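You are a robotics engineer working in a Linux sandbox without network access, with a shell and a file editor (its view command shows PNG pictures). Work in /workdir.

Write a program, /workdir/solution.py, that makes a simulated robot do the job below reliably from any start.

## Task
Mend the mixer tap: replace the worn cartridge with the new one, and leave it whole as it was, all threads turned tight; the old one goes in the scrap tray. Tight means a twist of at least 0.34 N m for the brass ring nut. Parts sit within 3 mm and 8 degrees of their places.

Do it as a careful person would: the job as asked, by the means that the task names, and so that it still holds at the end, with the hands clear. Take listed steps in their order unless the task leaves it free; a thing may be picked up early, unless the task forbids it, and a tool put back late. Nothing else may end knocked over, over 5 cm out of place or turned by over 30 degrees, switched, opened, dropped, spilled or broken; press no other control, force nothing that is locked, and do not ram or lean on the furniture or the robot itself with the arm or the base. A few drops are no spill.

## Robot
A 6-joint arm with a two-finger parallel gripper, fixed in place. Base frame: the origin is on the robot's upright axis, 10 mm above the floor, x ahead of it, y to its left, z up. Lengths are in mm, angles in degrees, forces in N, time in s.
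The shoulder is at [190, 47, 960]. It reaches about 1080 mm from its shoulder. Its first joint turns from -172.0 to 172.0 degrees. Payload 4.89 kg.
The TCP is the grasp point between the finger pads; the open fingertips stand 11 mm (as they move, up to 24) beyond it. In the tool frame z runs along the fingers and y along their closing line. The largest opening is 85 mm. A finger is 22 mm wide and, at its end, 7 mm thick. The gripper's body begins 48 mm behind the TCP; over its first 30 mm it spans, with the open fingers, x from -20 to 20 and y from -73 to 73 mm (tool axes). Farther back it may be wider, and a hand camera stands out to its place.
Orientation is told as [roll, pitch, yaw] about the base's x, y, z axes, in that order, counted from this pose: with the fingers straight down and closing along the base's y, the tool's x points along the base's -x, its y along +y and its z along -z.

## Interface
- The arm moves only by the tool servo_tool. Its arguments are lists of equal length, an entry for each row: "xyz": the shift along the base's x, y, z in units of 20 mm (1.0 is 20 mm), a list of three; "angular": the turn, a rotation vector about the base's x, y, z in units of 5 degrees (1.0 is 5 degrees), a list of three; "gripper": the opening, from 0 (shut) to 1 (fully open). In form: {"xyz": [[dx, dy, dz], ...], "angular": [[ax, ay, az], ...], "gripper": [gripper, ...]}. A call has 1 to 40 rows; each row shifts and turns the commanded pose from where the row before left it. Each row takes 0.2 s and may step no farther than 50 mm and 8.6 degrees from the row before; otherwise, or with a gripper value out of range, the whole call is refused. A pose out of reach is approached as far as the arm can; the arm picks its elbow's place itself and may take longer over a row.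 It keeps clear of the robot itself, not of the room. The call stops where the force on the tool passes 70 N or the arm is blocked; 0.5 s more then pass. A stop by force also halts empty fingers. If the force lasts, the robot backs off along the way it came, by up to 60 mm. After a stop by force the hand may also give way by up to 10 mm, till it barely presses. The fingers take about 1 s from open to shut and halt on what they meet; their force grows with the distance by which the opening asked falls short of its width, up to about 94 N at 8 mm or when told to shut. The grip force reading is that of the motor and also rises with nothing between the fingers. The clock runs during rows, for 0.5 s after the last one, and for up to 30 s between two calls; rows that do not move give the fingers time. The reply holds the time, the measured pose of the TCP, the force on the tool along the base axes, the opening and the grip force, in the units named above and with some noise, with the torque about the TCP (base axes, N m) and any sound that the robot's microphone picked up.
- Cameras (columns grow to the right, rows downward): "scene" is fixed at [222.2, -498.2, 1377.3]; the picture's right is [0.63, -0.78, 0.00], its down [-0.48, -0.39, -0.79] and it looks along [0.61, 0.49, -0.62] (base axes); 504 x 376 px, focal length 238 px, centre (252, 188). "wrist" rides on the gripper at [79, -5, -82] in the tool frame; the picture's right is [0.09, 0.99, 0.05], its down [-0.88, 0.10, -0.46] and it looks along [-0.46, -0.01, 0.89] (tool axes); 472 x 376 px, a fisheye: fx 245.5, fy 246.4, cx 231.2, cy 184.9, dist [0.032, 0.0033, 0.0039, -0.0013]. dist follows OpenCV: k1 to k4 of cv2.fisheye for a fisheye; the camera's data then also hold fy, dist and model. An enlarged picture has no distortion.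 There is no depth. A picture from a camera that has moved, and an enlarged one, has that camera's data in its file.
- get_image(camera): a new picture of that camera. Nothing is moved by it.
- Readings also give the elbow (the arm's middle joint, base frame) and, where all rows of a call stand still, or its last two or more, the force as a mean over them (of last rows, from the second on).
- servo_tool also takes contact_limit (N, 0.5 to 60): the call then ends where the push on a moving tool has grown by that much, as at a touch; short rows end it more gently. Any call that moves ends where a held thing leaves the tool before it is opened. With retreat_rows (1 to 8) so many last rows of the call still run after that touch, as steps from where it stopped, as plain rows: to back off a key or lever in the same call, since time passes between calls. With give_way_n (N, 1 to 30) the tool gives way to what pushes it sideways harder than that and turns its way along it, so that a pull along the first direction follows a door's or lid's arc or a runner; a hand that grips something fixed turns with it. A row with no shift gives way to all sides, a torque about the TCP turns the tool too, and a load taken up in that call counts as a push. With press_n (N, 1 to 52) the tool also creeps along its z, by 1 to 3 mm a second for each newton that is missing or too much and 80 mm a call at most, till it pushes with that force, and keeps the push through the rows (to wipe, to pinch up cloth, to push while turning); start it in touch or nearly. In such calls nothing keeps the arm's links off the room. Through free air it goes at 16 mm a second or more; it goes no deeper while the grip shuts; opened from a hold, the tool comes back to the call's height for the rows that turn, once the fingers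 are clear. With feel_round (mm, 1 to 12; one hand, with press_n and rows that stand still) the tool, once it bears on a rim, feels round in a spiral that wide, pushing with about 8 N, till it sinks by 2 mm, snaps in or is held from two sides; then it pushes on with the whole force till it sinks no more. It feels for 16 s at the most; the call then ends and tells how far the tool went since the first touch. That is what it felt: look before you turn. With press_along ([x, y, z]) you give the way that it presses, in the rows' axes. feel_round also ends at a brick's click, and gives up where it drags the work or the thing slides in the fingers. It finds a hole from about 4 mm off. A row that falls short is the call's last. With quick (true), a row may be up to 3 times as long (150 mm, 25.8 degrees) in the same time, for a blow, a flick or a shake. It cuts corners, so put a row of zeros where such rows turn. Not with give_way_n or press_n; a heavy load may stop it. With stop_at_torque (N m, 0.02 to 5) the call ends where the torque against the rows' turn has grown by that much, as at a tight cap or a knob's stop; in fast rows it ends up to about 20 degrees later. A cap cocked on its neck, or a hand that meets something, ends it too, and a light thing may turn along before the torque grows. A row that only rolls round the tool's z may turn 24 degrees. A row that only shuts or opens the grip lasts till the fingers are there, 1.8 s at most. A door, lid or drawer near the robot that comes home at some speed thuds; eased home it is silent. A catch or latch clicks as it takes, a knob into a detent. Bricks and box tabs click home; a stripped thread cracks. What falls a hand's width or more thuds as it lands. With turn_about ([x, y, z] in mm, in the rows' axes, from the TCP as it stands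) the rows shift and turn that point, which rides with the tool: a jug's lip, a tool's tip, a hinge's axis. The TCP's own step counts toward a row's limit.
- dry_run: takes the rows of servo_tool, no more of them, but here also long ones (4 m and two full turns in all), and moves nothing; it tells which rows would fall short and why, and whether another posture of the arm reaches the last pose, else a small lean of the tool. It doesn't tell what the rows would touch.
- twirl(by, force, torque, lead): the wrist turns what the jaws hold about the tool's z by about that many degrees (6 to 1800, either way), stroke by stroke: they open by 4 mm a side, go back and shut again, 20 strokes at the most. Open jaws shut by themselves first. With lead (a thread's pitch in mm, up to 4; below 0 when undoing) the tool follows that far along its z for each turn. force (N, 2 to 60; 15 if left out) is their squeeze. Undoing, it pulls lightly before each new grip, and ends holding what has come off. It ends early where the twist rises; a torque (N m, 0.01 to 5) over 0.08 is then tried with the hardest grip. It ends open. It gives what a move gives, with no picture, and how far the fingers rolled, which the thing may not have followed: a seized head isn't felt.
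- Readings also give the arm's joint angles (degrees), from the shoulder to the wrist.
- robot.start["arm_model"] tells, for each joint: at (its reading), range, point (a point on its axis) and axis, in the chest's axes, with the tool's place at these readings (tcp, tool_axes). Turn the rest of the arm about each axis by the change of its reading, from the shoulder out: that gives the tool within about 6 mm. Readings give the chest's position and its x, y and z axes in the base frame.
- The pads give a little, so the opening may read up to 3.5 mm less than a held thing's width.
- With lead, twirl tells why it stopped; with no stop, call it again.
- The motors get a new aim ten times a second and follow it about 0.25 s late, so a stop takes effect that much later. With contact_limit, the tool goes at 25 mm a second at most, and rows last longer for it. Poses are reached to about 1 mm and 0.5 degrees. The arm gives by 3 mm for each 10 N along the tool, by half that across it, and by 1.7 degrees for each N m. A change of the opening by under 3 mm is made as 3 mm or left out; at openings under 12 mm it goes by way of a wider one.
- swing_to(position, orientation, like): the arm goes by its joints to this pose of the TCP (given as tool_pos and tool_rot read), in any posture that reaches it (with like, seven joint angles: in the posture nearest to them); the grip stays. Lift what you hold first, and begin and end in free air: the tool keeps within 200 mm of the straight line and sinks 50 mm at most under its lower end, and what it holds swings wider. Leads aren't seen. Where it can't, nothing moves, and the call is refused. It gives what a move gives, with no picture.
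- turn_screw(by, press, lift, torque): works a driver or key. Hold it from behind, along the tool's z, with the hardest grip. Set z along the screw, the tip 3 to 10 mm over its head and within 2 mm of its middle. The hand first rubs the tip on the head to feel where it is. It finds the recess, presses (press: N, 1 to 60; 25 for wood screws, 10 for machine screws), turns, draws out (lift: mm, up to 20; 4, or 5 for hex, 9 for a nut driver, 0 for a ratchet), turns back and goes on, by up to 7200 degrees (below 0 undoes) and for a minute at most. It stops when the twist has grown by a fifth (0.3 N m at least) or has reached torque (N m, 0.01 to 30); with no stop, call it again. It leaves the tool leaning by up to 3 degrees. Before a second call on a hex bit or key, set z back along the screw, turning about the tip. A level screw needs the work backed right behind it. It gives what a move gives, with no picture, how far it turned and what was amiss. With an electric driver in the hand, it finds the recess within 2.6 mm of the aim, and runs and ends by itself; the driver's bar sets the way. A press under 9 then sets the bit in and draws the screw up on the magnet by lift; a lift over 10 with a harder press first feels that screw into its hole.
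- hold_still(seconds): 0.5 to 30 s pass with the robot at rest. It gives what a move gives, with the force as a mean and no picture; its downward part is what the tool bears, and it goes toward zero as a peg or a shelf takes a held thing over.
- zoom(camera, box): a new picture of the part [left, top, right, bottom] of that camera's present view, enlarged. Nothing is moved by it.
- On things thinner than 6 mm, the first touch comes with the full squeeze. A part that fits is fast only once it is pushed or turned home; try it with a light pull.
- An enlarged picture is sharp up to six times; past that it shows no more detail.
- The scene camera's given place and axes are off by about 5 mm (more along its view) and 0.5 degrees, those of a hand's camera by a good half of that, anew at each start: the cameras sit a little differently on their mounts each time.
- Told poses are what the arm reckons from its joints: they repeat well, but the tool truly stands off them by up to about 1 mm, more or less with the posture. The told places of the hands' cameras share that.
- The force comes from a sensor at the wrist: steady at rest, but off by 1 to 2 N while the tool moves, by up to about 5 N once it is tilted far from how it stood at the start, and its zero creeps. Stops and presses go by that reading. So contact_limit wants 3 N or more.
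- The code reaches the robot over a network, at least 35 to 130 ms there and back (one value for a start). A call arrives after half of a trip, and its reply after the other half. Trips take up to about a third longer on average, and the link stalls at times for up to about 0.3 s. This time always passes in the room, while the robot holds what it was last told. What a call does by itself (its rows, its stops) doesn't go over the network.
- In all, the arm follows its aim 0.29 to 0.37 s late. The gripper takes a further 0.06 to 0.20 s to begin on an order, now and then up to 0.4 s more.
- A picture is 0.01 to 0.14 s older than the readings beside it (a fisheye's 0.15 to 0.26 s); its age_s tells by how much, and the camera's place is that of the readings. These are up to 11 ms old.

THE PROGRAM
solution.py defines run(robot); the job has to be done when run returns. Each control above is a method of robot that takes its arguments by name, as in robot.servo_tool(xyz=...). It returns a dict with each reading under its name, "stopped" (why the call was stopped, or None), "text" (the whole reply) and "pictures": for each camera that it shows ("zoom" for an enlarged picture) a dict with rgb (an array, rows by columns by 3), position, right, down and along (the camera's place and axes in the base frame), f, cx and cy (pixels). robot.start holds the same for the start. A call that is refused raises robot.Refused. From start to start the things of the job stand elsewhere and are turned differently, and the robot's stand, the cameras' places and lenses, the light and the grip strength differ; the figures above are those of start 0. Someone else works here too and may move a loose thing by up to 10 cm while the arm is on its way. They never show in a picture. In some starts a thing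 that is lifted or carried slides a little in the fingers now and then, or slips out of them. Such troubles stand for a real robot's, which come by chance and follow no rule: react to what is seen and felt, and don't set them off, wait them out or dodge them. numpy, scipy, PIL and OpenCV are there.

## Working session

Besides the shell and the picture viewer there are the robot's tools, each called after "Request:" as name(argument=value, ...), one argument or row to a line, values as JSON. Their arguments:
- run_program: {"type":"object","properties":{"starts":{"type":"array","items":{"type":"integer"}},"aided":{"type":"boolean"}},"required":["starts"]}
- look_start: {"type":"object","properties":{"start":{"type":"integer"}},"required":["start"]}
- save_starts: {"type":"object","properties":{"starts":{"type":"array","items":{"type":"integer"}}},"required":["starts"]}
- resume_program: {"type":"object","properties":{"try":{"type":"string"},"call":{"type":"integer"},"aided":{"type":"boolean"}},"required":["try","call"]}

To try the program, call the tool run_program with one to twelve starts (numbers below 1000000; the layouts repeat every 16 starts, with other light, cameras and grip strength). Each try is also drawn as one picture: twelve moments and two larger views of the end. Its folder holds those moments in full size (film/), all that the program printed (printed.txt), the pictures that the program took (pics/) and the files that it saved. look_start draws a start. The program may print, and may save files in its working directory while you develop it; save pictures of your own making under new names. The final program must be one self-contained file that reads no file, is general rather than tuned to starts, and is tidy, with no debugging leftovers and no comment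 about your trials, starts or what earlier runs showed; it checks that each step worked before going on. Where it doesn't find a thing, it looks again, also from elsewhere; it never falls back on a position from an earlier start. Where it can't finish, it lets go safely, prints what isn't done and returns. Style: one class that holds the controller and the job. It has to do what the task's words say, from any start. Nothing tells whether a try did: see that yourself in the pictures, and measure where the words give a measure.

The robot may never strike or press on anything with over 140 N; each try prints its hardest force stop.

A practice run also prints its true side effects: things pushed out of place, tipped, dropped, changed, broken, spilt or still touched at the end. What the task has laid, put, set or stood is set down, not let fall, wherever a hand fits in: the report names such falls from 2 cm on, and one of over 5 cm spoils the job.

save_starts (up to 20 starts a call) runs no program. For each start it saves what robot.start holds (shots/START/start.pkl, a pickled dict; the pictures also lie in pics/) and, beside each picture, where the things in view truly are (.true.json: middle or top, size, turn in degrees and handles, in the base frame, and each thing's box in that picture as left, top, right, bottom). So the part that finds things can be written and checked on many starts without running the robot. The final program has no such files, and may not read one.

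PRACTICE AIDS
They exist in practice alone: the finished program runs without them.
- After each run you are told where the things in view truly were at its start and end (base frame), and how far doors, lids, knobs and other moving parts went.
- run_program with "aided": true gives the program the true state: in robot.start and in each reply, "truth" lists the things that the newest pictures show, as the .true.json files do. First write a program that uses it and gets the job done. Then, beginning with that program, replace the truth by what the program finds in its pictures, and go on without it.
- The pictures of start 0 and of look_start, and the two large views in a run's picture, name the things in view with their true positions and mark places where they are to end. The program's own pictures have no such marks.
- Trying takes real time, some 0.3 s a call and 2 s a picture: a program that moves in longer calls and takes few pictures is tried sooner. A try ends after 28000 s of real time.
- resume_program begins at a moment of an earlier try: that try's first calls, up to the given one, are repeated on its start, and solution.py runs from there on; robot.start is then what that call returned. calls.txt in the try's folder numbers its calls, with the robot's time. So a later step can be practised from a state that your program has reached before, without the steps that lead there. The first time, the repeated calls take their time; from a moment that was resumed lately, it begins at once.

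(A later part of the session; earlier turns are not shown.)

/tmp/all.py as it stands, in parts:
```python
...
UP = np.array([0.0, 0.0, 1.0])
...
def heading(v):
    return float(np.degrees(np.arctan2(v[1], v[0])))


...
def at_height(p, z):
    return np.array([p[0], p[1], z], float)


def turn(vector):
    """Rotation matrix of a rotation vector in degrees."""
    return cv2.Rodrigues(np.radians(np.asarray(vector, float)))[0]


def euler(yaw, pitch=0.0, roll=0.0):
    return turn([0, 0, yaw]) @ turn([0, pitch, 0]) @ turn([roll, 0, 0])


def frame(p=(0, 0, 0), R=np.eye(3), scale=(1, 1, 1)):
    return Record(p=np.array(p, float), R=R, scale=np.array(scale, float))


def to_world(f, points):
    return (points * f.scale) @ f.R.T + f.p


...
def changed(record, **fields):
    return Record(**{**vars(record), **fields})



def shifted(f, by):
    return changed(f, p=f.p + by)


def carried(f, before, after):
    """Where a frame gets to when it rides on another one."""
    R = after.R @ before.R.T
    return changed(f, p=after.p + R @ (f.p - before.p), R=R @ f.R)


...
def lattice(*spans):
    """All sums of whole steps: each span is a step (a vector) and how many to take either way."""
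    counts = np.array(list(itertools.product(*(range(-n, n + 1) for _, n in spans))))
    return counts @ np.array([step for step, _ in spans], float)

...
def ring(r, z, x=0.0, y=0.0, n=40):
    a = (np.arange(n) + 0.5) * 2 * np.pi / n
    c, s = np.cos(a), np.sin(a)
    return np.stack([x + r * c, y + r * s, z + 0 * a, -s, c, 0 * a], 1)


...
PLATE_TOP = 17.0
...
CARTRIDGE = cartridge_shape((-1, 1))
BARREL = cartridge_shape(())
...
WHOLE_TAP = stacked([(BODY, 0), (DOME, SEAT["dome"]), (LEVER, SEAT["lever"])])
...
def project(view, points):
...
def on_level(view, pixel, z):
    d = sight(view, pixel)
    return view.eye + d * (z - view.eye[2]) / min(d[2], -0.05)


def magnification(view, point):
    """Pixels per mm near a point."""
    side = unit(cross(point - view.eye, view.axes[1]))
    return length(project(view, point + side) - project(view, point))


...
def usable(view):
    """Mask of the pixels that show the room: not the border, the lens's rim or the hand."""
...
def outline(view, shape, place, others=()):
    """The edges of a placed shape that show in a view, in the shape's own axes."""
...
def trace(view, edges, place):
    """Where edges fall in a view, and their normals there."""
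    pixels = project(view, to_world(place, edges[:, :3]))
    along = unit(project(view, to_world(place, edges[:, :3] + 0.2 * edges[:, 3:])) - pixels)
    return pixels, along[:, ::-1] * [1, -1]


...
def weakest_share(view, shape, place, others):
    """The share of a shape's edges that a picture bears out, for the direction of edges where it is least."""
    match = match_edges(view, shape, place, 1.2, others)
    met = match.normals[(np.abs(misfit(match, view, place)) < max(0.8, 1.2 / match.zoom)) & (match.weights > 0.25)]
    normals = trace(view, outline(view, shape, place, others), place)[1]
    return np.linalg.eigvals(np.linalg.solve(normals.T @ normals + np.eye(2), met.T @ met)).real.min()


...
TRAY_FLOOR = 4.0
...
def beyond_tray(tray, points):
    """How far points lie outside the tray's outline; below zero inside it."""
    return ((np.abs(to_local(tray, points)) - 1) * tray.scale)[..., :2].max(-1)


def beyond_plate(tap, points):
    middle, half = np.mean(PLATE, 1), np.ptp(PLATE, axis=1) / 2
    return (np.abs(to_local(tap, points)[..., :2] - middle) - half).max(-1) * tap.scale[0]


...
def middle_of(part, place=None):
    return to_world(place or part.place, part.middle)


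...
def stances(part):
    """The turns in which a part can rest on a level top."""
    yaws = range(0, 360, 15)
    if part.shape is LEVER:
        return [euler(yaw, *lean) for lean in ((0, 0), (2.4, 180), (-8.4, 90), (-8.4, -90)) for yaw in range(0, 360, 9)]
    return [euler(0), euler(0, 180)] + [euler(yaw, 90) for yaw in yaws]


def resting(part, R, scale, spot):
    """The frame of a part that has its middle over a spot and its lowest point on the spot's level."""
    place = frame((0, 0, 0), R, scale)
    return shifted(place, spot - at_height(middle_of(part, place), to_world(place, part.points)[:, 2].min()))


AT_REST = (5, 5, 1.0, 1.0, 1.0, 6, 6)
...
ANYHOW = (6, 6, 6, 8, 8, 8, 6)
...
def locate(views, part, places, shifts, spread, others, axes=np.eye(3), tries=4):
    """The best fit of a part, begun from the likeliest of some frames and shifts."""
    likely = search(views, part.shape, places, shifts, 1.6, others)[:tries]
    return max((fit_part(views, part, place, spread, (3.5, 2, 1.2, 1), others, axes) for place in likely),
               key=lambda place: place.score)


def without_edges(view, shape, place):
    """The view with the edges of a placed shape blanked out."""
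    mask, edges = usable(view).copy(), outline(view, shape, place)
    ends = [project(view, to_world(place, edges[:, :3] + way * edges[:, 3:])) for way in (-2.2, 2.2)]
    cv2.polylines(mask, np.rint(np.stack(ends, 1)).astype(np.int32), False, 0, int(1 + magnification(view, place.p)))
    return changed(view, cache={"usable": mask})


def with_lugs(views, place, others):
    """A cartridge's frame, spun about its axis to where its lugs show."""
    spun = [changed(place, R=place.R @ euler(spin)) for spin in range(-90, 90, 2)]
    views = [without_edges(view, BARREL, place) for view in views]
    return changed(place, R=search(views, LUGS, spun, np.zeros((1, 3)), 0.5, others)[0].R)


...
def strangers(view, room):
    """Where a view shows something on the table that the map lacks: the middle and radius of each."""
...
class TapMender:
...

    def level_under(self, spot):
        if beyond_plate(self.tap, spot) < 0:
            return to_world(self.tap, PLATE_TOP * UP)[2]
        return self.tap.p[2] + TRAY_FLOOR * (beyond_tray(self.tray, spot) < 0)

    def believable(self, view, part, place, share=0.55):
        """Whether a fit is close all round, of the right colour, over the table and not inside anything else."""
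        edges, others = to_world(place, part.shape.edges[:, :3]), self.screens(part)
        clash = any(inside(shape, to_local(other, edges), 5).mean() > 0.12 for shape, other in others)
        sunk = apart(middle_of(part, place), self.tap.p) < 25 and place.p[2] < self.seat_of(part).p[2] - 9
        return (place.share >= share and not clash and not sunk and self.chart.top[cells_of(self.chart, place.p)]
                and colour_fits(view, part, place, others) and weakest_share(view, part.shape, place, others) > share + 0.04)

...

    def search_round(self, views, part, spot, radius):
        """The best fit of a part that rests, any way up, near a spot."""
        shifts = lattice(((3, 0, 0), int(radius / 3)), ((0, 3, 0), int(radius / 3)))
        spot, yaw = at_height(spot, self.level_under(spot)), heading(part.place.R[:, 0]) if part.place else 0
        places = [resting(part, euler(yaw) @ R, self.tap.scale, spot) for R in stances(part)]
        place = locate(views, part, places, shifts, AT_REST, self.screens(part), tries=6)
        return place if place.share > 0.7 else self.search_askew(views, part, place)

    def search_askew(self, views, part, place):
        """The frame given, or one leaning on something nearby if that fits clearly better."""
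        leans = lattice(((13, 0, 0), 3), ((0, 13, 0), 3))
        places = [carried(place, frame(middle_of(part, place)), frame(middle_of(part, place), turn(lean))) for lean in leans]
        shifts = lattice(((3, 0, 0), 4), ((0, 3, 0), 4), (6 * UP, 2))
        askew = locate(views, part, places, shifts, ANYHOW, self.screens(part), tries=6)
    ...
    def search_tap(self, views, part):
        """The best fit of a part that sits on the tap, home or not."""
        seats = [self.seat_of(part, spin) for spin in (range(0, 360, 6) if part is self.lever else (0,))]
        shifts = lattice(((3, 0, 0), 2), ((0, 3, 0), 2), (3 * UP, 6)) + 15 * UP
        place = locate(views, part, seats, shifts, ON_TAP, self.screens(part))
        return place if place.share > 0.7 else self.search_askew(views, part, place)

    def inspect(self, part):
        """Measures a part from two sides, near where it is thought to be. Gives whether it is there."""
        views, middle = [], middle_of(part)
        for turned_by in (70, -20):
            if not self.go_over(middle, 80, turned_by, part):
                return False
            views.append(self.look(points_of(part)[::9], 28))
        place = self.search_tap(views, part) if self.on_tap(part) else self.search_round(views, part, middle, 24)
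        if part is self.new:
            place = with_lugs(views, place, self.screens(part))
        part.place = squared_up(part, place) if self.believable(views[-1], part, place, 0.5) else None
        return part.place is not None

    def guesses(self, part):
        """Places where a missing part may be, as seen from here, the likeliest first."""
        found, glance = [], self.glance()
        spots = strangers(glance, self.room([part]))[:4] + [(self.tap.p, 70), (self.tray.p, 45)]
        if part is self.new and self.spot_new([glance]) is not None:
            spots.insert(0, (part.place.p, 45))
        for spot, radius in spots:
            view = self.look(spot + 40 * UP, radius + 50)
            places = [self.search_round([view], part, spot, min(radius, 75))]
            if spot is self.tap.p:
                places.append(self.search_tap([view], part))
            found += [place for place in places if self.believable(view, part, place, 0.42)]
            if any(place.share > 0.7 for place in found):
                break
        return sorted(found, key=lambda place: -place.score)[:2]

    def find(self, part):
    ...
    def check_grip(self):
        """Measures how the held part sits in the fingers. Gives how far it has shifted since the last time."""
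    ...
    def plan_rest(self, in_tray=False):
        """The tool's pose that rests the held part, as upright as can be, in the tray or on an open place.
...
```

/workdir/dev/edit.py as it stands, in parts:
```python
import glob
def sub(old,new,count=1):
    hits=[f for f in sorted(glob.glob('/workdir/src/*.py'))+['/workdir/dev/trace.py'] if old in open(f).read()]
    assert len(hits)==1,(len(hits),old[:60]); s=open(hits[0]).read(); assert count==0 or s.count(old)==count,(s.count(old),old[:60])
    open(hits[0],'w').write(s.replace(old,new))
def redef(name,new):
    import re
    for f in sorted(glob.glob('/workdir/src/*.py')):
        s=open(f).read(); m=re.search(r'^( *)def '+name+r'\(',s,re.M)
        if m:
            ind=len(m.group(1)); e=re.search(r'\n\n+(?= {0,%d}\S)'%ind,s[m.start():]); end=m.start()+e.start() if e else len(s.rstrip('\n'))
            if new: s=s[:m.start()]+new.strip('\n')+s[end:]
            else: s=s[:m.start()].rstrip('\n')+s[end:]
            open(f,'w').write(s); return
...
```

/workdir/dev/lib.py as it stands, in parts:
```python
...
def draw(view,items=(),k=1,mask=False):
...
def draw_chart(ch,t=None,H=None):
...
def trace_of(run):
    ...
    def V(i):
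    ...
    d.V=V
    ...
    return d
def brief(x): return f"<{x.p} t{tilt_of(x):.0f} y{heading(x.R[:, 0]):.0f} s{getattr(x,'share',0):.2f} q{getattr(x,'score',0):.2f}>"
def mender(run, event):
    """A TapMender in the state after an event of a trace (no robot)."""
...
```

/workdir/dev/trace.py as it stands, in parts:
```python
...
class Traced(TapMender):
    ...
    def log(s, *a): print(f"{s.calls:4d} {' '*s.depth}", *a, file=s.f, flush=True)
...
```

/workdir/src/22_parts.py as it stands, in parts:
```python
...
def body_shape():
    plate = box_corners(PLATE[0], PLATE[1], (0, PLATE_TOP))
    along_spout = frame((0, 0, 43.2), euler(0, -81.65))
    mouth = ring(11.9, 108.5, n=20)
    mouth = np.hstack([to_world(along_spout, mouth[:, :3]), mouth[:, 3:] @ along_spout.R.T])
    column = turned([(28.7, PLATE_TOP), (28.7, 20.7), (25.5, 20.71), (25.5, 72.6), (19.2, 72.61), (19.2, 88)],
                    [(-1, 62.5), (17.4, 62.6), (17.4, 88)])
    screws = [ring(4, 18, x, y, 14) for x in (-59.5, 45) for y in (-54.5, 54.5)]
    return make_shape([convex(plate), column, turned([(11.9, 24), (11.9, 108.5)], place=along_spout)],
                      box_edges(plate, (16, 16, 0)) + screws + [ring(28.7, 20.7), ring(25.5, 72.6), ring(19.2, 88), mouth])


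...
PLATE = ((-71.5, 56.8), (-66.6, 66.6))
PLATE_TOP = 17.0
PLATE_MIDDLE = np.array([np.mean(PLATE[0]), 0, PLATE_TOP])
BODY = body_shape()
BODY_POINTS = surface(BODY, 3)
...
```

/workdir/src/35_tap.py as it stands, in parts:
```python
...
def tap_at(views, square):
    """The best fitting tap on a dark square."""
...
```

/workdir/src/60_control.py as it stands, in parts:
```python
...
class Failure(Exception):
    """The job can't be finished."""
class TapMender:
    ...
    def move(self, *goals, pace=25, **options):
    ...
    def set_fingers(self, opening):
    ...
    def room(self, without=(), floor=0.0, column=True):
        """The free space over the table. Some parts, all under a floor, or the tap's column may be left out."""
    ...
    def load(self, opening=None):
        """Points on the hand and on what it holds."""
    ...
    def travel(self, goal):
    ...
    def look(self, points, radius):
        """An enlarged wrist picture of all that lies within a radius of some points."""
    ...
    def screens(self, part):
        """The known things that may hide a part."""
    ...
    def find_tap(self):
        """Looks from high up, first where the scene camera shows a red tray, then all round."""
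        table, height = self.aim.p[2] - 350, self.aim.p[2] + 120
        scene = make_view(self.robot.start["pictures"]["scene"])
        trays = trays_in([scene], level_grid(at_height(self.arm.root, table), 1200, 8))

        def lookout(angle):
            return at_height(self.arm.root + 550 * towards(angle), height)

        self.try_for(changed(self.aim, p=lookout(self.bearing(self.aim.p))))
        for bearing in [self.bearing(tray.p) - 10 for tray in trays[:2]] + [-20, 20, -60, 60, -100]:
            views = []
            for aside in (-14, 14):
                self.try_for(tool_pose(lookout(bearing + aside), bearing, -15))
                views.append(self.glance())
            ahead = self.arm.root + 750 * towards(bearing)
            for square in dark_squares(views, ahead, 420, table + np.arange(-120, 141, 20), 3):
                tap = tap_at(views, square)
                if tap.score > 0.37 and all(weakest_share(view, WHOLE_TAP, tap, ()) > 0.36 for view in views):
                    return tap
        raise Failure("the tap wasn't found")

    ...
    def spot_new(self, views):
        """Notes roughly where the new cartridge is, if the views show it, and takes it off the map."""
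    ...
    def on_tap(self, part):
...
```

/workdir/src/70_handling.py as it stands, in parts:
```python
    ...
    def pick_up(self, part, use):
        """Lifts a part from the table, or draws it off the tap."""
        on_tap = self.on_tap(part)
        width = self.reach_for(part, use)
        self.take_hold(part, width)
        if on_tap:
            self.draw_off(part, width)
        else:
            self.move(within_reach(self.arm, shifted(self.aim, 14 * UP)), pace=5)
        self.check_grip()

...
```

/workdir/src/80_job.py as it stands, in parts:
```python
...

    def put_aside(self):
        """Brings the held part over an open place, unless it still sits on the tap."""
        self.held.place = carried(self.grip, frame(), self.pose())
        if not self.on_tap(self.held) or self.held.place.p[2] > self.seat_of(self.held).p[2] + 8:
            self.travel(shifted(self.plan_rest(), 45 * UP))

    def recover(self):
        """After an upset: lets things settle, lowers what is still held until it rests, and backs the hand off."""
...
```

```bash
cd /workdir && cat > /tmp/e.py <<'E'
exec(open('/workdir/dev/edit.py').read())
sub('''                tap = tap_at(views, square)
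                if tap.score > 0.37 and all(weakest_share(view, WHOLE_TAP, tap, ()) > 0.36 for view in views):
                    return tap
        raise Failure("the tap wasn't found")''','''                taps.append(tap_at(views, square))
                if taps[-1].score > 0.43:
                    return taps[-1]
        best = max(taps, key=lambda tap: tap.score)
        if best.score < 0.35:
            raise Failure("the tap wasn't found")
        return best''')
sub('''        table, height = self.aim.p[2] - 350, self.aim.p[2] + 120
''','''        table, height, taps = self.aim.p[2] - 350, self.aim.p[2] + 120, []
''')
E
python3 /tmp/e.py
grep -n -A22 'left the tool' runs/025_start35/log.txt | head -50 | cut -c1-170; grep -n -B12 'left the tool' runs/025_start35/log.txt | head -14 | cut -c1-170;  echo; grep -n -A22 'DROP worn' runs/025_start40/log.txt | cut -c1-150; python3 - <<'E'
import pickle
d=pickle.load(open('/workdir/runs/025_start46/trace.pkl','rb')); last=None
for i,v in enumerate(d['views']):
    t=v['truth'].get('enamel toothpaste tube')
    if t and t['centre']!=last: print(i,v['call'],t['centre'],t['tilt']); last=t['centre']
E
grep -n DROP runs/025_start46/log.txt
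```

```text
112: 217    . [ 194.7 -736.8  995. ] off [ 0.1 -0.3 -0.9] F [-0.3 -1.3 -0.3] T [0.0, -0.1, -0.02] g 10.5 10.3 stopped in row 8: the held thing left the tool; the commande
113: 217    !! pick_up stopped in row 8: the held thing left the tool; the commanded pose is now the measured one
114: 217   !! scrap stopped in row 8: the held thing left the tool; the commanded pose is now the measured one
115- 217  recover
116: 219   . [ 248.1 -677.7  985.2] off [-31.5 -41.6  42.9] F [-0.7 -0.6 -1.1] T [0.2, -0.18, -0.01] g 0.0 32.2 stopped in row 8: the held thing left the tool; the comman
117- 221  scrap
118- 224   find worn cartridge
119- 229     = search_round <[ 234.2 -682.1  825.2] t50 y-139 s0.27>
120- 229    = inspect worn cartridge False None v44 truth [189.0, -717.0, 951.0] 62
121- 230    guesses worn cartridge
122- 232     = search_round <[ 145.2 -839.2  851. ] t90 y-40 s0.36>
123- 233     = search_round <[  51.7 -677.   907.2] t179 y173 s0.34>
124- 234     = search_round <[ 284.7 -563.7  832.8] t1 y-6 s0.21>
125- 235     = search_round <[ 221.2 -694.2  935.8] t158 y177 s0.39>
126- 235     = search_tap <[ 172.8 -727.7  901.1] t59 y-72 s0.31>
127- 236     = search_round <[ 352.3 -593.3  843.8] t17 y5 s0.33>
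128- 236    = guesses []
129- 237    guesses worn cartridge
130- 239     = search_round <[  79.1 -696.4  929.1] t170 y-173 s0.31>
131- 240     = search_round <[ 263.2 -583.9  913.1] t179 y-179 s0.41>
132- 241     = search_round <[ -88.9 -661.5  834.7] t47 y-40 s0.15>
133- 242     = search_round <[  68.7 -834.9  870.2] t138 y22 s0.26>
134- 243     = search_round <[ 204.4 -732.7  944.3] t163 y-177 s0.40>
135- 243     = search_tap <[ 193.1 -733.1  912.5] t30 y-55 s0.38>
136- 244     = search_round <[ 475.3 -587.8  825.5] t54 y134 s0.32>
137- 244    = guesses []
138- 245    guesses worn cartridge
--
205:Trying again: stopped in row 8: the held thing left the tool; the commanded pose is now the measured one
206-Stopped: the worn cartridge wasn't found. Not done: scrapping the worn cartridge, fitting the new cartridge, fitting the ring nut, fitting the dome, fitting the lever
100- 197   find ring nut
101- 202     = search_round <[ 149.3 -577.4  833.1] t0 y-18 s0.87>
102- 202    = inspect ring nut True <[ 149.3 -577.4  833.1] t0 y-18 s0.87> v37 ERR [ 0.3 -0.4  0.2] tilt 0/0 yaw 2
103- 202  = take_off True
104- 202  scrap
105- 206   find worn cartridge
106- 211     = search_tap <[ 194.8 -736.7  903.1] t0 y-49 s0.83>
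107- 211    = inspect worn cartridge True <[ 194.6 -736.5  903.1] t0 y-49 s0.83> v40 ERR [-0.4 -0.5  0.7] tilt 0/0 yaw 1
108- 211   pick_up worn cartridge f
109- 211    = choose_grasp [<[ 194.6 -736.5  967.9] t180 y101> 42.3]
110- 213    = recheck worn cartridge True <[ 194.8 -736.7  902.9] t0 y-48 s0.85> v42 ERR [-0.2 -0.7  0.5] tilt 0/0 yaw 2
111- 214    = touch_down 1.0
112: 217    . [ 194.7 -736.8  995. ] off [ 0.1 -0.3 -0.9] F [-0.3 -1.3 -0.3] T [0.0, -0.1, -0.02] g 10.5 10.3 stopped in row 8: the held thing left the tool; the commande
113: 217    !! pick_up stopped in row 8: the held thing left the tool; the commanded pose is now the measured one

151: 222    DROP worn cartridge <[ 780.2 -106.4  884.7] t141 y158>
152- 224    !! set_down test drop of the worn cartridge
153- 224   !! scrap test drop of the worn cartridge
154- 224  recover
155- 227  scrap
156- 230   find worn cartridge
157- 235     = search_round <[ 812.9 -120.   766.2] t1 y14 s0.28>
158- 235    = inspect worn cartridge False None v64 truth [825.0, -137.0, 793.0] 62
159- 236    guesses worn cartridge
160- 238     = search_round <[1139.8 -120.3  775.9] t103 y-148 s0.38>
161- 239     = search_round <[ 797.6 -121.4  831.4] t169 y174 s0.35>
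162- 240     = search_round <[ 856.1 -470.5  765.2] t1 y-0 s0.52>
163- 241     = search_round <[ 676.  -321.6  817.3] t136 y172 s0.42>
164- 242     = search_round <[ 821.  -302.7  849.4] t179 y-180 s0.49>
165- 242     = search_tap <[ 830.9 -304.3  832. ] t55 y12 s0.32>
166- 243     = search_round <[713.8 -81.7 785.5] t90 y131 s0.28>
167- 243    = guesses [<[ 676.  -321.6  817.3] t136 y172 s0.42>]
168- 247     = search_round <[ 663.2 -369.2  765.7] t1 y173 s0.34>
169- 247    = inspect worn cartridge False None v73 truth [825.0, -137.0, 793.0] 62
170- 249    guesses worn cartridge
171- 251     = search_round <[ 845.8 -168.7  849.6] t176 y-180 s0.58>
172- 252     = search_round <[1041.6 -130.   780.1] t88 y131 s0.36>
173- 253     = search_round <[ 842.2 -294.7  779.2] t57 y-176 s0.68>
6 14 [694.0, -443.0, 796.0] 0
66 225 [745.0, -374.0, 741.0] 84
103: 185    DROP new cartridge <[ 700.6 -366.6  867.2] t161 y-161>
131: 217    DROP new cartridge <[ 636.7 -475.2  913. ] t110 y142>
```

```bash
cd /workdir && sed -n 120,140p runs/025_start46/log.txt | cut -c1-170; grep -h 'left the tool; the commande$' runs/02[0145]*/log.txt | wc -l;  for f in runs/019*/log.txt runs/02[0145]*/log.txt; do grep -H -A2 ' \. \[.*left the tool' $f | sed -E 's/runs.//; s/.log.txt//; s/ T \[[^]]*\]//' | cut -c1-130 | paste - - - - | sed -E 's/\t[0-9]+_start[0-9]+- +[0-9]+ +!! ([a-z_]+)[^\t]*/ \1/g' | cut -c1-170; done; cat > /tmp/p.py <<'E'
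exec(open('/workdir/dev/lib.py').read())
d=trace_of('025_start35')
for k,i in enumerate((46,50)): cv2.imwrite(f'/tmp/f{k}.png',draw(d.V(i)))
d=trace_of('025_start40')
for k,i in enumerate((66,68)): cv2.imwrite(f'/tmp/f{k+2}.png',draw(d.V(i)))
for k,run in enumerate(('025_start44','025_start0')):
    m,d=mender(run,-1); cv2.imwrite(f'/tmp/f{k+4}.png',draw_chart(m.chart,d.truth,m.room().heights)[70:370,70:370])
E
python3 /tmp/p.py; python3 dev/mont.py /tmp/m.png 3 500 /tmp/f[0-5].png
```

```text
 204    = guesses [<[ 671.7 -376.9  739.6] t90 y-45 s0.54> <[ 671.9 -377.1  739.7] t90 y135 s0.48>]
 208     = search_round <[ 672.  -376.7  738.9] t90 y136 s0.69>
 208    = inspect new cartridge True <[ 672.  -376.7  738.9] t90 y134 s0.69> v62 ERR [-0.7 -1.6  2.1] tilt 90/90 yaw -90
 208   = proud inf
 208   pick_up new cartridge f
 208    = choose_grasp [<[ 638.3 -409.2  751.8] t150 y-136> 39.0]
 211    = recheck new cartridge True <[ 670.7 -377.4  738.8] t89 y135 s0.89> v64 ERR [-1.9 -2.3  2.1] tilt 89/90 yaw -89
 213    = touch_down 0.7
 216    = check_grip new cartridge 1.7 <[ 671.6 -377.   752.7] t90 y135 s0.86> v65 ERR [-0.8 -2.2  1.9] tilt 90/90 yaw -90
 216   set_down
 217    . [ 637.6 -475.2  913.5] off [ 0.9 -0.   0.5] F [ 3.   0.5 -2.6] T [0.13, -0.06, 0.13] g 31.5 76.6 
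 217    DROP new cartridge <[ 636.7 -475.2  913. ] t110 y142>
 218    . [ 637.6 -475.1  913.5] off [0.9 0.1 0.5] F [ 3.   0.3 -2.4] T [0.1, -0.05, 0.14] g 43.3 0.1  heard: thud
 219    . [ 637.6 -475.2  913.5] off [ 0.  -0.1  0. ] F [ 3.   0.3 -2.3] T [0.13, -0.05, 0.14] g 18.2 0.0 
 219    !! set_down test drop of the new cartridge
 219   !! put_on test drop of the new cartridge
 219  recover
 220   . [ 637.6 -475.2  913.5] off [ 0.  -0.1  0. ] F [ 3.   0.3 -2.3] T [0.11, -0.05, 0.14] g 18.2 0.0 
 221   . [ 637.6 -475.1  913.5] off [0.  0.1 0. ] F [ 3.1  0.3 -2.3] T [0.12, -0.03, 0.18] g 30.4 0.1 
 222  put_on new cartridge
 222   find new cartridge
0
020_start11: 164    . [ 821.8 -234.4  944.8] off [0.4 0.1 1.1] F [ 0.3 -0.4  1.1] g 21.3 0.0 stopped in row 9: the held thing left pick_up scrap	--
020_start11: 182    . [ 820.9 -234.   945.8] off [-0.2  0.5  2.1] F [0.3 0.4 0.5] g 20.9 0.0 stopped in row 8: the held thing left pick_up scrap	--
020_start11: 200    . [ 822.1 -234.4  948.2] off [ 0.9 -0.2  3.3] F [ 0.7 -0.6  0.6] g 20.9 0.1 stopped in row 8: the held thing l pick_up scrap	--
020_start11: 217    . [ 821.1 -234.8  948.3] off [-0.  -0.6  0.4] F [0.6 0.1 0.7] g 21.3 0.0 stopped in row 8: the held thing left pick_up scrap	--
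020_start11: 235    . [ 821.5 -234.4  951.7] off [ 0.6 -0.1  3.2] F [ 0.1 -0.2  0.9] g 20.9 0.0 stopped in row 8: the held thing l pick_up scrap	--
020_start11: 253    . [ 821.3 -233.5  953.3] off [-0.   0.5  2.6] F [ 0.6 -0.5  0.7] g 20.9 0.0 stopped in row 8: the held thing l pick_up scrap	--
020_start11: 271    . [ 821.2 -234.1  952.4] off [ 0.   0.1 -0. ] F [-0.1  0.1  1.3] g 21.3 0.1 stopped in row 7: the held thing l pick_up scrap	--
020_start11: 288    . [ 822.1 -234.2  954.5] off [ 1.  -0.2  0.7] F [ 0.2 -0.5  0.4] g 20.9 0.0 stopped in row 7: the held thing l pick_up scrap	--
020_start11: 305    . [ 821.7 -234.5  956. ] off [ 0.3 -0.3  2.5] F [-0.1 -0.4  0.7] g 20.9 0.1 stopped in row 8: the held thing l pick_up scrap	--
020_start11: 358    . [ 805.  -311.6  928.9] off [-15.9 -77.3 -26.7] F [-0.1 -0.2  0.8] g 21.3 0.1 stopped in row 8: the held thin offer put_on	
020_start13:  75    . [ 329.8 -780.5  845.9] off [ 6.3  2.1 74.2] F [ 0.8 -1.5 -0.9] g 46.3 0.1 stopped in row 13: the held thing  set_down take_off	
020_start14: 117    . [ 838.9 -191.3  778.3] off [-8.7 -9.5 13.7] F [ 0.3 -0.5  0.7] g 40.0 0.1 stopped in row 15: the held thing  set_down take_off	--
020_start14: 182    . [ 648.5 -478.9  824.1] off [ -73.6 -183.1  -47.9] F [-0.8 -0.5 -0. ] g 18.8 0.0 stopped in row 7: the held t offer put_on	
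020_start3: 261    . [  88.1 -792.2  970.4] off [-106.5  -55.9  -34.6] F [-1.3  0.6  0.9] g 21.6 0.1 stopped in row 9: the held th offer put_on	
021_start11: 203    . [ 803.5 -323.1  915.1] off [-18.5 -88.6 -37.7] F [ 0.1 -1.1 -0.4] g 21.7 0.0 stopped in row 7: the held thin offer put_on	--
021_start11: 257    . [ 790.4 -340.3  902.9] off [ -31.4 -105.4  -50.9] F [-0.1 -0.8  0.2] g 21.3 0.1 stopped in row 6: the held t offer put_on	
021_start13: 192    . [ 510.2 -495.3  836.3] off [-179.4  -58.   -61.6] F [-0.1 -0.9 -0.4] g 20.0 0.1 stopped in row 6: the held t offer put_on	
021_start17: 364    . [ 866.8 -277.3  818.1] off [ -1.2   0.2 -20.2] F [-0.7 -0.3 -0.8] g 27.1 0.1 stopped in row 6: the held thin press_on put_on	--
021_start17: 399    . [ 867.3 -276.4  815.2] off [ -0.7   1.1 -22.2] F [ 0.1 -0.4 -0.4] g 27.1 0.0 stopped in row 7: the held thin press_on put_on	--
021_start17: 434    . [ 866.6 -275.9  805. ] off [ -1.4   1.6 -31.8] F [-0.6  0.1  0.1] g 27.1 0.0 stopped in row 6: the held thin press_on put_on	--
021_start17: 461    . [ 867.8 -277.2  817.5] off [ -0.2   0.3 -19.7] F [-0.8 -0.2 -0.3] g 25.3 0.1 stopped in row 6: the held thin press_on put_on	--
021_start17: 493    . [ 867.1 -276.5  812.7] off [ -0.9   1.  -24.6] F [-0.3  0.2 -1.5] g 27.1 0.1 stopped in row 7: the held thin press_on put_on	--
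021_start17: 527    . [ 866.5 -277.   812.7] off [ -1.5   0.5 -24.3] F [-1.3 -0.7 -0.2] g 27.1 0.2 stopped in row 7: the held thin press_on put_on	--
021_start17: 563    . [ 867.1 -276.4  816.8] off [ -0.9   1.1 -20.4] F [ 0.4  1.  -0.4] g 24.8 0.0 stopped in row 7: the held thin press_on put_on	--
021_start17: 599    . [ 866.7 -276.7  814.4] off [ -1.3   0.8 -22.5] F [ 0.5 -0.6 -0.5] g 24.8 0.0 stopped in row 7: the held thin press_on put_on	
025_start32: 258    . [ 834.1 -386.5  829.2] off [11.4  8.  -6.9] F [-0.1  0.5  0.9] g 19.5 0.0 stopped in row 6: the held thing l set_down put_on	--
025_start32: 287    . [ 767.7 -427.   793.8] off [-0.1  0.1 -1.6] F [-0.5  0.2  0.9] g 22.7 10.1 stopped in row 13: the held thing set_down put_on	--
025_start32: 329    . [ 811.1 -354.2  869.8] off [ -76.2 -174.7  -45.2] F [-1.1  0.   1.1] g 19.2 0.0 stopped in row 8: the held t offer put_on	
025_start35: 217    . [ 194.7 -736.8  995. ] off [ 0.1 -0.3 -0.9] F [-0.3 -1.3 -0.3] g 10.5 10.3 stopped in row 8: the held thing  pick_up scrap	--
025_start35: 219   . [ 248.1 -677.7  985.2] off [-31.5 -41.6  42.9] F [-0.7 -0.6 -1.1] g 0.0 32.2 stopped in row 8: the held thing	025_start35- 221  scrap	025_start35- 22
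025_start40: 100    . [ 812.6 -390.8  798.2] off [ 0.5  0.1 -0.5] F [ 0.  -0.1  0.3] g 29.9 0.1 stopped in row 3: the held thing l pick_up take_off	
```

View /tmp/m.png

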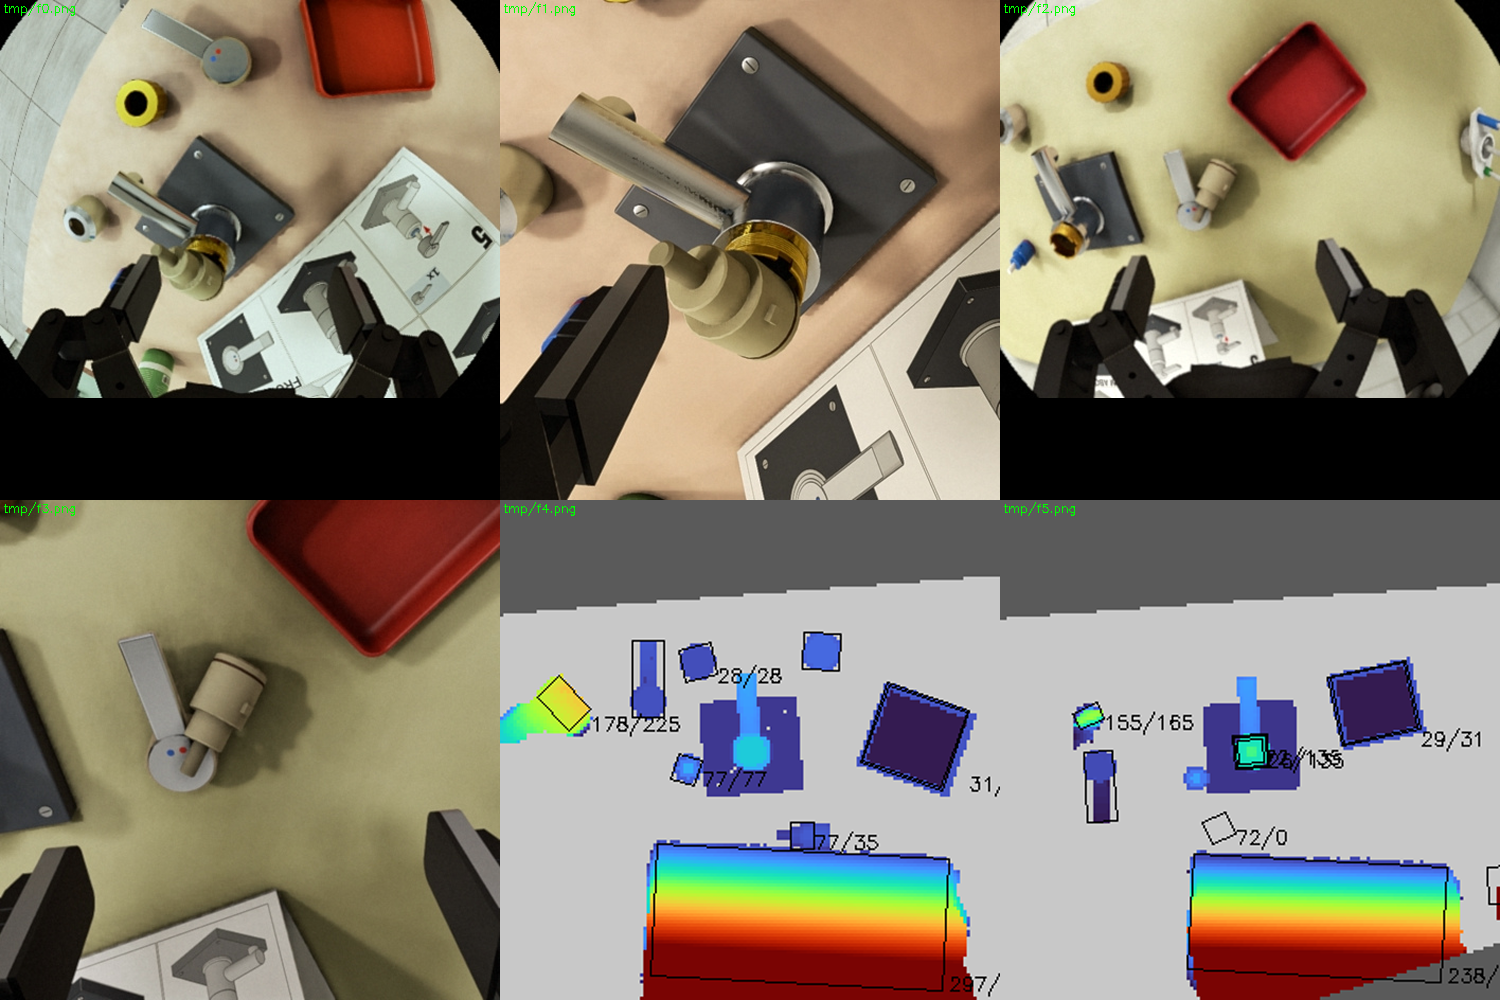

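```bash
cd /workdir && cat > /tmp/e.py <<'E'
exec(open('/workdir/dev/edit.py').read())
redef('put_aside','''
    def put_aside(self):
        """Brings the held part over an open place, unless it is still partly on the tap."""
        self.check_grip()
        if not self.on_tap(self.held) or self.overlap(self.held) < 0:
            self.travel(shifted(self.plan_rest(), 45 * UP))
''')
redef('draw_off','''
    def overlap(self, part):
        """How far a part has to rise to be clear of the tap."""
        top = MOUTH if part.shape is CARTRIDGE else self.worn.seat + self.worn.height
        return to_world(self.tap, top * UP)[2] - part.place.p[2]

    def draw_off(self, part, width):
        start = self.aim
        self.set_fingers(self.opening if part is self.nut else 0)
        self.move(shifted(start, 28 * UP), pace=4)
        self.opening = width - self.SQUEEZE
        self.move(shifted(start, max(self.overlap(part) + 9, 30) * UP), pace=8)
''')
sub('PLATE_TOP = 17.0\n','PLATE_TOP = 17.0\nMOUTH = 88.0\n')
sub('(19.2, 72.61), (19.2, 88)]','(19.2, 72.61), (19.2, MOUTH)]')
sub('(17.4, 88)]','(17.4, MOUTH)]')
sub('''ring(19.2, 88), mouth])''','''ring(19.2, MOUTH), nose])''')
sub('''    mouth = ring(11.9, 108.5, n=20)
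    mouth = np.hstack([to_world(along_spout, mouth[:, :3]), mouth[:, 3:] @ along_spout.R.T])''','''    nose = ring(11.9, 108.5, n=20)
    nose = np.hstack([to_world(along_spout, nose[:, :3]), nose[:, 3:] @ along_spout.R.T])''')
E
python3 /tmp/e.py
python3 - <<'E'
import pickle,glob,re
d=pickle.load(open('/workdir/runs/025_start46/trace.pkl','rb'))
print([(v['call'],v['truth']['enamel toothpaste tube']['tilt']) for v in d['views'] if 'enamel toothpaste tube' in v['truth']])
for f in sorted(glob.glob('/workdir/runs/02[145]_*/log.txt')):
    g=[float(x) for x in re.findall(r'\] g [\d.]+ ([\d.]+)',open(f).read())]; print(f.split('/')[-2][-8:],max(g+[0]),end='; ')
E
sed -n '/DROP worn/,$p' runs/025_start40/log.txt | grep -n 'search_round\|guesses' | sed -n 1,30p | cut -c1-90 | paste - - ; python3 - <<'E'
import pickle
d=pickle.load(open('/workdir/runs/025_start40/trace.pkl','rb')); print([(i,v['call']) for i,v in enumerate(d['views']) if v['call']>230 and 'worn cartridge' in v['truth'] and v['dist'] is None])
E
```

```text
[(14, 0), (15, 0), (17, 0), (18, 0), (20, 0), (22, 0), (23, 0), (26, 0), (27, 0), (29, 0), (30, 0), (32, 0), (33, 0), (36, 0), (38, 0), (40, 0), (46, 0), (48, 0), (57, 0), (59, 0), (62, 0), (64, 0), (66, 0), (72, 0), (75, 0), (86, 0), (88, 0), (91, 0), (93, 0), (122, 0), (124, 0), (135, 0), (137, 0), (141, 0), (144, 0), (146, 0), (148, 0), (154, 0), (157, 0), (166, 0), (169, 0), (171, 0), (174, 0), (176, 0), (178, 0), (183, 0), (193, 0), (195, 0), (197, 0), (198, 0), (199, 0), (200, 0), (201, 0), (202, 0), (203, 0), (204, 0), (206, 0), (208, 0), (211, 0), (216, 0), (225, 84), (227, 84), (230, 84), (235, 84), (238, 84), (274, 84), (276, 84), (279, 84), (281, 84), (283, 84), (288, 84), (290, 84), (296, 84), (313, 84), (315, 84), (341, 84), (343, 84), (346, 84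), (348, 84), (350, 84), (355, 84), (357, 84), (361, 84), (382, 84), (384, 84), (387, 84), (389, 84), (391, 84), (396, 84), (398, 84), (423, 84), (425, 84), (428, 84), (431, 84), (433, 84)]
_start11 50.7; _start13 34.7; _start17 62.1; _start19 46.3; _start20 59.6; _start21 78.3; _start29 39.8; 1_start3 29.7; _start32 41.5; _start33 36.7; _start34 86.6; _start35 38.7; _start36 60.6; _start37 57.9; _start38 52.0; _start39 56.5; _start40 36.0; _start41 92.4; _start42 62.9; _start43 58.5; 5_start0 90.2; 5_start1 90.5; 5_start2 0; _start32 42.7; _start35 38.6; _start36 60.0; _start39 57.6; _start40 35.6; _start44 39.2; _start45 87.3; _start46 76.6; _start47 43.0; 7: 235     = search_round <[ 812.9 -120.   766.2] t1 y14 s0.28>	9: 236    guesses worn cartridge
10: 238     = search_round <[1139.8 -120.3  775.9] t103 y-148 s0.38>	11: 239     = search_round <[ 797.6 -121.4  831.4] t169 y174 s0.35>
12: 240     = search_round <[ 856.1 -470.5  765.2] t1 y-0 s0.52>	13: 241     = search_round <[ 676.  -321.6  817.3] t136 y172 s0.42>
14: 242     = search_round <[ 821.  -302.7  849.4] t179 y-180 s0.49>	16: 243     = search_round <[713.8 -81.7 785.5] t90 y131 s0.28>
17: 243    = guesses [<[ 676.  -321.6  817.3] t136 y172 s0.42>]	18: 247     = search_round <[ 663.2 -369.2  765.7] t1 y173 s0.34>
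20: 249    guesses worn cartridge	21: 251     = search_round <[ 845.8 -168.7  849.6] t176 y-180 s0.58>
22: 252     = search_round <[1041.6 -130.   780.1] t88 y131 s0.36>	23: 253     = search_round <[ 842.2 -294.7  779.2] t57 y-176 s0.68>
25: 254     = search_round <[685.1 -37.6 784.7] t90 y118 s0.30>	26: 254    = guesses [<[ 845.8 -168.7  849.6] t176 y-180 s0.58> <[ 826.9 -265.3  857.3] t4
27: 258     = search_round <[ 849.6 -137.9  780.9] t90 y23 s0.29>	29: 262     = search_round <[ 820.  -304.1  835.4] t158 y166 s0.60>
31: 263    guesses worn cartridge	32: 265     = search_round <[ 799.  -142.8  742.2] t43 y28 s0.32>
33: 266     = search_round <[ 855.8 -457.7  781.3] t90 y16 s0.43>	34: 267     = search_round <[1053.7 -121.   808.5] t150 y174 s0.34>
35: 268     = search_round <[ 861.  -322.4  785.8] t65 y92 s0.31>	36: 269     = search_round <[ 881.2 -305.8  799.9] t99 y76 s0.34>
38: 270     = search_round <[766.8  30.  784.6] t91 y99 s0.34>	39: 270    = guesses [<[ 831.6 -305.2  827.4] t33 y1 s0.47>]
42: 275    guesses worn cartridge	43: 277     = search_round <[ 804.8 -113.7  774.6] t64 y26 s0.54>
44: 278     = search_round <[1379.4  151.4  769.5] t82 y-43 s0.26>	45: 279     = search_round <[ 838.8 -259.2  832.6] t179 y178 s0.38>
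[(64, 233), (65, 235), (67, 238), (68, 239), (69, 240), (70, 241), (71, 242), (72, 243), (73, 245), (74, 247), (76, 251), (77, 252), (78, 253), (79, 254), (80, 256), (81, 258), (82, 260), (83, 262), (85, 265), (86, 266), (87, 267), (88, 268), (89, 269), (90, 270), (91, 272), (92, 274), (94, 277), (95, 278), (96, 279), (97, 280), (98, 281), (99, 282), (100, 285), (101, 287), (102, 289), (103, 291), (105, 294), (106, 295), (107, 296), (108, 297), (109, 298), (110, 299), (111, 302), (112, 304), (114, 307), (115, 308), (116, 309), (117, 310), (118, 311), (119, 312), (121, 316), (122, 317), (123, 318), (124, 319), (125, 322), (126, 324), (128, 327), (129, 328), (130, 329), (131, 330), (132, 331), (133, 332), (134, 334), (135, 336)]
```

```bash
cd /workdir && cat > /tmp/e.py <<'E'
exec(open('/workdir/dev/edit.py').read())
redef('search_round','''
    def search_round(self, views, part, spot, radius):
        """The best fit of a part that rests near a spot on that spot's level, any way up or leaning on something."""
        shifts, others = lattice(((3, 0, 0), int(radius / 3)), ((0, 3, 0), int(radius / 3))), self.screens(part)
        views, fits = [without_edges(view, others) for view in views], []
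        spin = euler(heading(part.place.R[:, 0]) if part.place else 0)
        for turns, spread in ((stances(part), AT_REST), (LEANING, ANYHOW)):
            places = [resting(part, spin @ R, self.tap.scale, spot) for R in turns]
            fits.append(locate(views, part, places, shifts, spread, others, tries=6))
            if fits[-1].share > 0.7:
                return preferring(*fits)
        return self.search_askew(views, part, preferring(*fits))
''')
redef('search_askew','''
    def search_askew(self, views, part, place, start=None):
        """The fit given, or a clearly better one that leans another way near it or near a start."""
        start, leans = start or place, lattice(((13, 0, 0), 3), ((0, 13, 0), 3))
        middle = middle_of(part, start)
        places = [carried(start, frame(middle), frame(middle, turn(lean))) for lean in leans]
        shifts = lattice(((3, 0, 0), 4), ((0, 3, 0), 4), (6 * UP, 2))
        return preferring(place, locate(views, part, places, shifts, ANYHOW, self.screens(part), tries=6))
''')
sub('''        place = self.search_tap(views, part) if self.on_tap(part) else self.search_round(views, part, middle, 24)
''','''        if self.on_tap(part):
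            place = self.search_tap(views, part)
        else:
            place = self.search_round(views, part, self.ground_under(middle), 24)
        if place.share < 0.7:
            place = self.search_askew(views, part, place, part.place)
''')
redef('level_under','''
    def ground_under(self, spot):
        if beyond_plate(self.tap, spot) < 0:
            return at_height(spot, to_world(self.tap, PLATE_TOP * UP)[2])
        return at_height(spot, self.tap.p[2] + TRAY_FLOOR * (beyond_tray(self.tray, spot) < 0))
''')
redef('guesses','''
    def guesses(self, part):
        """Places where a missing part may be, as seen from here, the likeliest first."""
        found, glance = [], self.glance()
        spots = strangers(glance, self.room([part]))[:4] + [(self.tap.p, 70), (self.tray.p, 45)]
        if part is self.new and self.spot_new([glance]) is not None:
            spots.insert(0, (part.place.p, 45))
        mouth = to_world(self.tap, (MOUTH - 4) * UP)
        for spot, radius in [(self.ground_under(spot), min(radius, 75)) for spot, radius in spots] + [(mouth, 21)]:
            view = self.look(spot + 35 * UP, radius + 50)
            places = [self.search_round([view], part, spot, radius)] + [self.search_tap([view], part)] * (spot is mouth)
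            found += [place for place in places if self.believable(view, part, place, 0.42)]
            if any(place.share > 0.7 for place in found):
                break
        return sorted(found, key=lambda place: -place.score)[:2]
'''.replace("places = [self.search_round([view], part, spot, radius)] + [self.search_tap([view], part)] * (spot is mouth)","""places = [self.search_round([view], part, spot, radius)]
            if spot is mouth:
                places.append(self.search_tap([view], part))"""))
redef('without_edges','''
def preferring(plain, *others):
    """The plainest of some fits, unless another is clearly better."""
    return max((plain, *others), key=lambda place: place.score * (1.15 if place is plain else 1))


def without_edges(view, things):
    """The view with the edges of some things, pairs of shape and frame, blanked out."""
    mask = usable(view).copy()
    for shape, place in things:
        edges = outline(view, shape, place)
        ends = [project(view, to_world(place, edges[:, :3] + way * edges[:, 3:])) for way in (-2.2, 2.2)]
        width = int(1 + min(magnification(view, place.p), 12))
        cv2.polylines(mask, list(np.rint(np.stack(ends, 1)).astype(np.int32)), False, 0, width)
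    return changed(view, cache={"usable": mask})
''')
sub('without_edges(view, BARREL, place)','without_edges(view, [(BARREL, place)])')
sub('''def resting(part, R, scale, spot):''','''LEANING = [euler(yaw, tilt) for tilt in (22, 44, 66, 112, 134, 156) for yaw in range(0, 360, 18)]


def resting(part, R, scale, spot):''')
E
python3 /tmp/e.py; cat > /tmp/p.py <<'E'
exec(open('/workdir/dev/lib.py').read())
for run,ids,spot in (('025_start40',(68,76,85,94),None),('025_start35',(50,57),'mouth')):
    m,d=mender(run,-1); m.worn.place=None
    for i in ids:
        v=d.V(i); t=v.truth['worn cartridge']; t0=time.time()
        s=to_world(m.tap,84*UP) if spot else m.ground_under(on_level(v,np.array(v.rgb.shape[1::-1])/2,m.tap.p[2]+40))
        p=m.search_round([v],m.worn,s,21 if spot else 45); print(run,i,brief(p),middle_of(m.worn,p)-t['centre'],t['tilt'],m.believable(v,m.worn,p,.42),round(time.time()-t0,1))
E
python3 /tmp/p.py
```

```text
025_start40 68 <[852.6 -88.2 772.9] t102 y-27 s0.31 q1.25> [  7.   22.9 -26.9] 62 False 4.4
025_start40 76 <[ 803.8 -116.1  778.3] t62 y-35 s0.57 q2.42> [0.4 0.2 1.1] 62 True 4.4
025_start40 85 <[ 804.2 -115.4  779.7] t64 y-68 s0.55 q2.22> [0.6 0.1 1.6] 62 True 4.4
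025_start40 94 <[ 805.8 -127.   795.7] t137 y-130 s0.39 q1.48> [ -4.   27.4 -21.9] 62 False 4.6
025_start35 50 <[ 211.8 -697.5  980.4] t133 y72 s0.43 q1.49> [12.2 -7.7  2.7] 62 True 3.8
025_start35 57 <[ 194.9 -750.2  931.7] t61 y154 s0.64 q2.61> [-0.8  0.9 -0.2] 62 True 3.6
```

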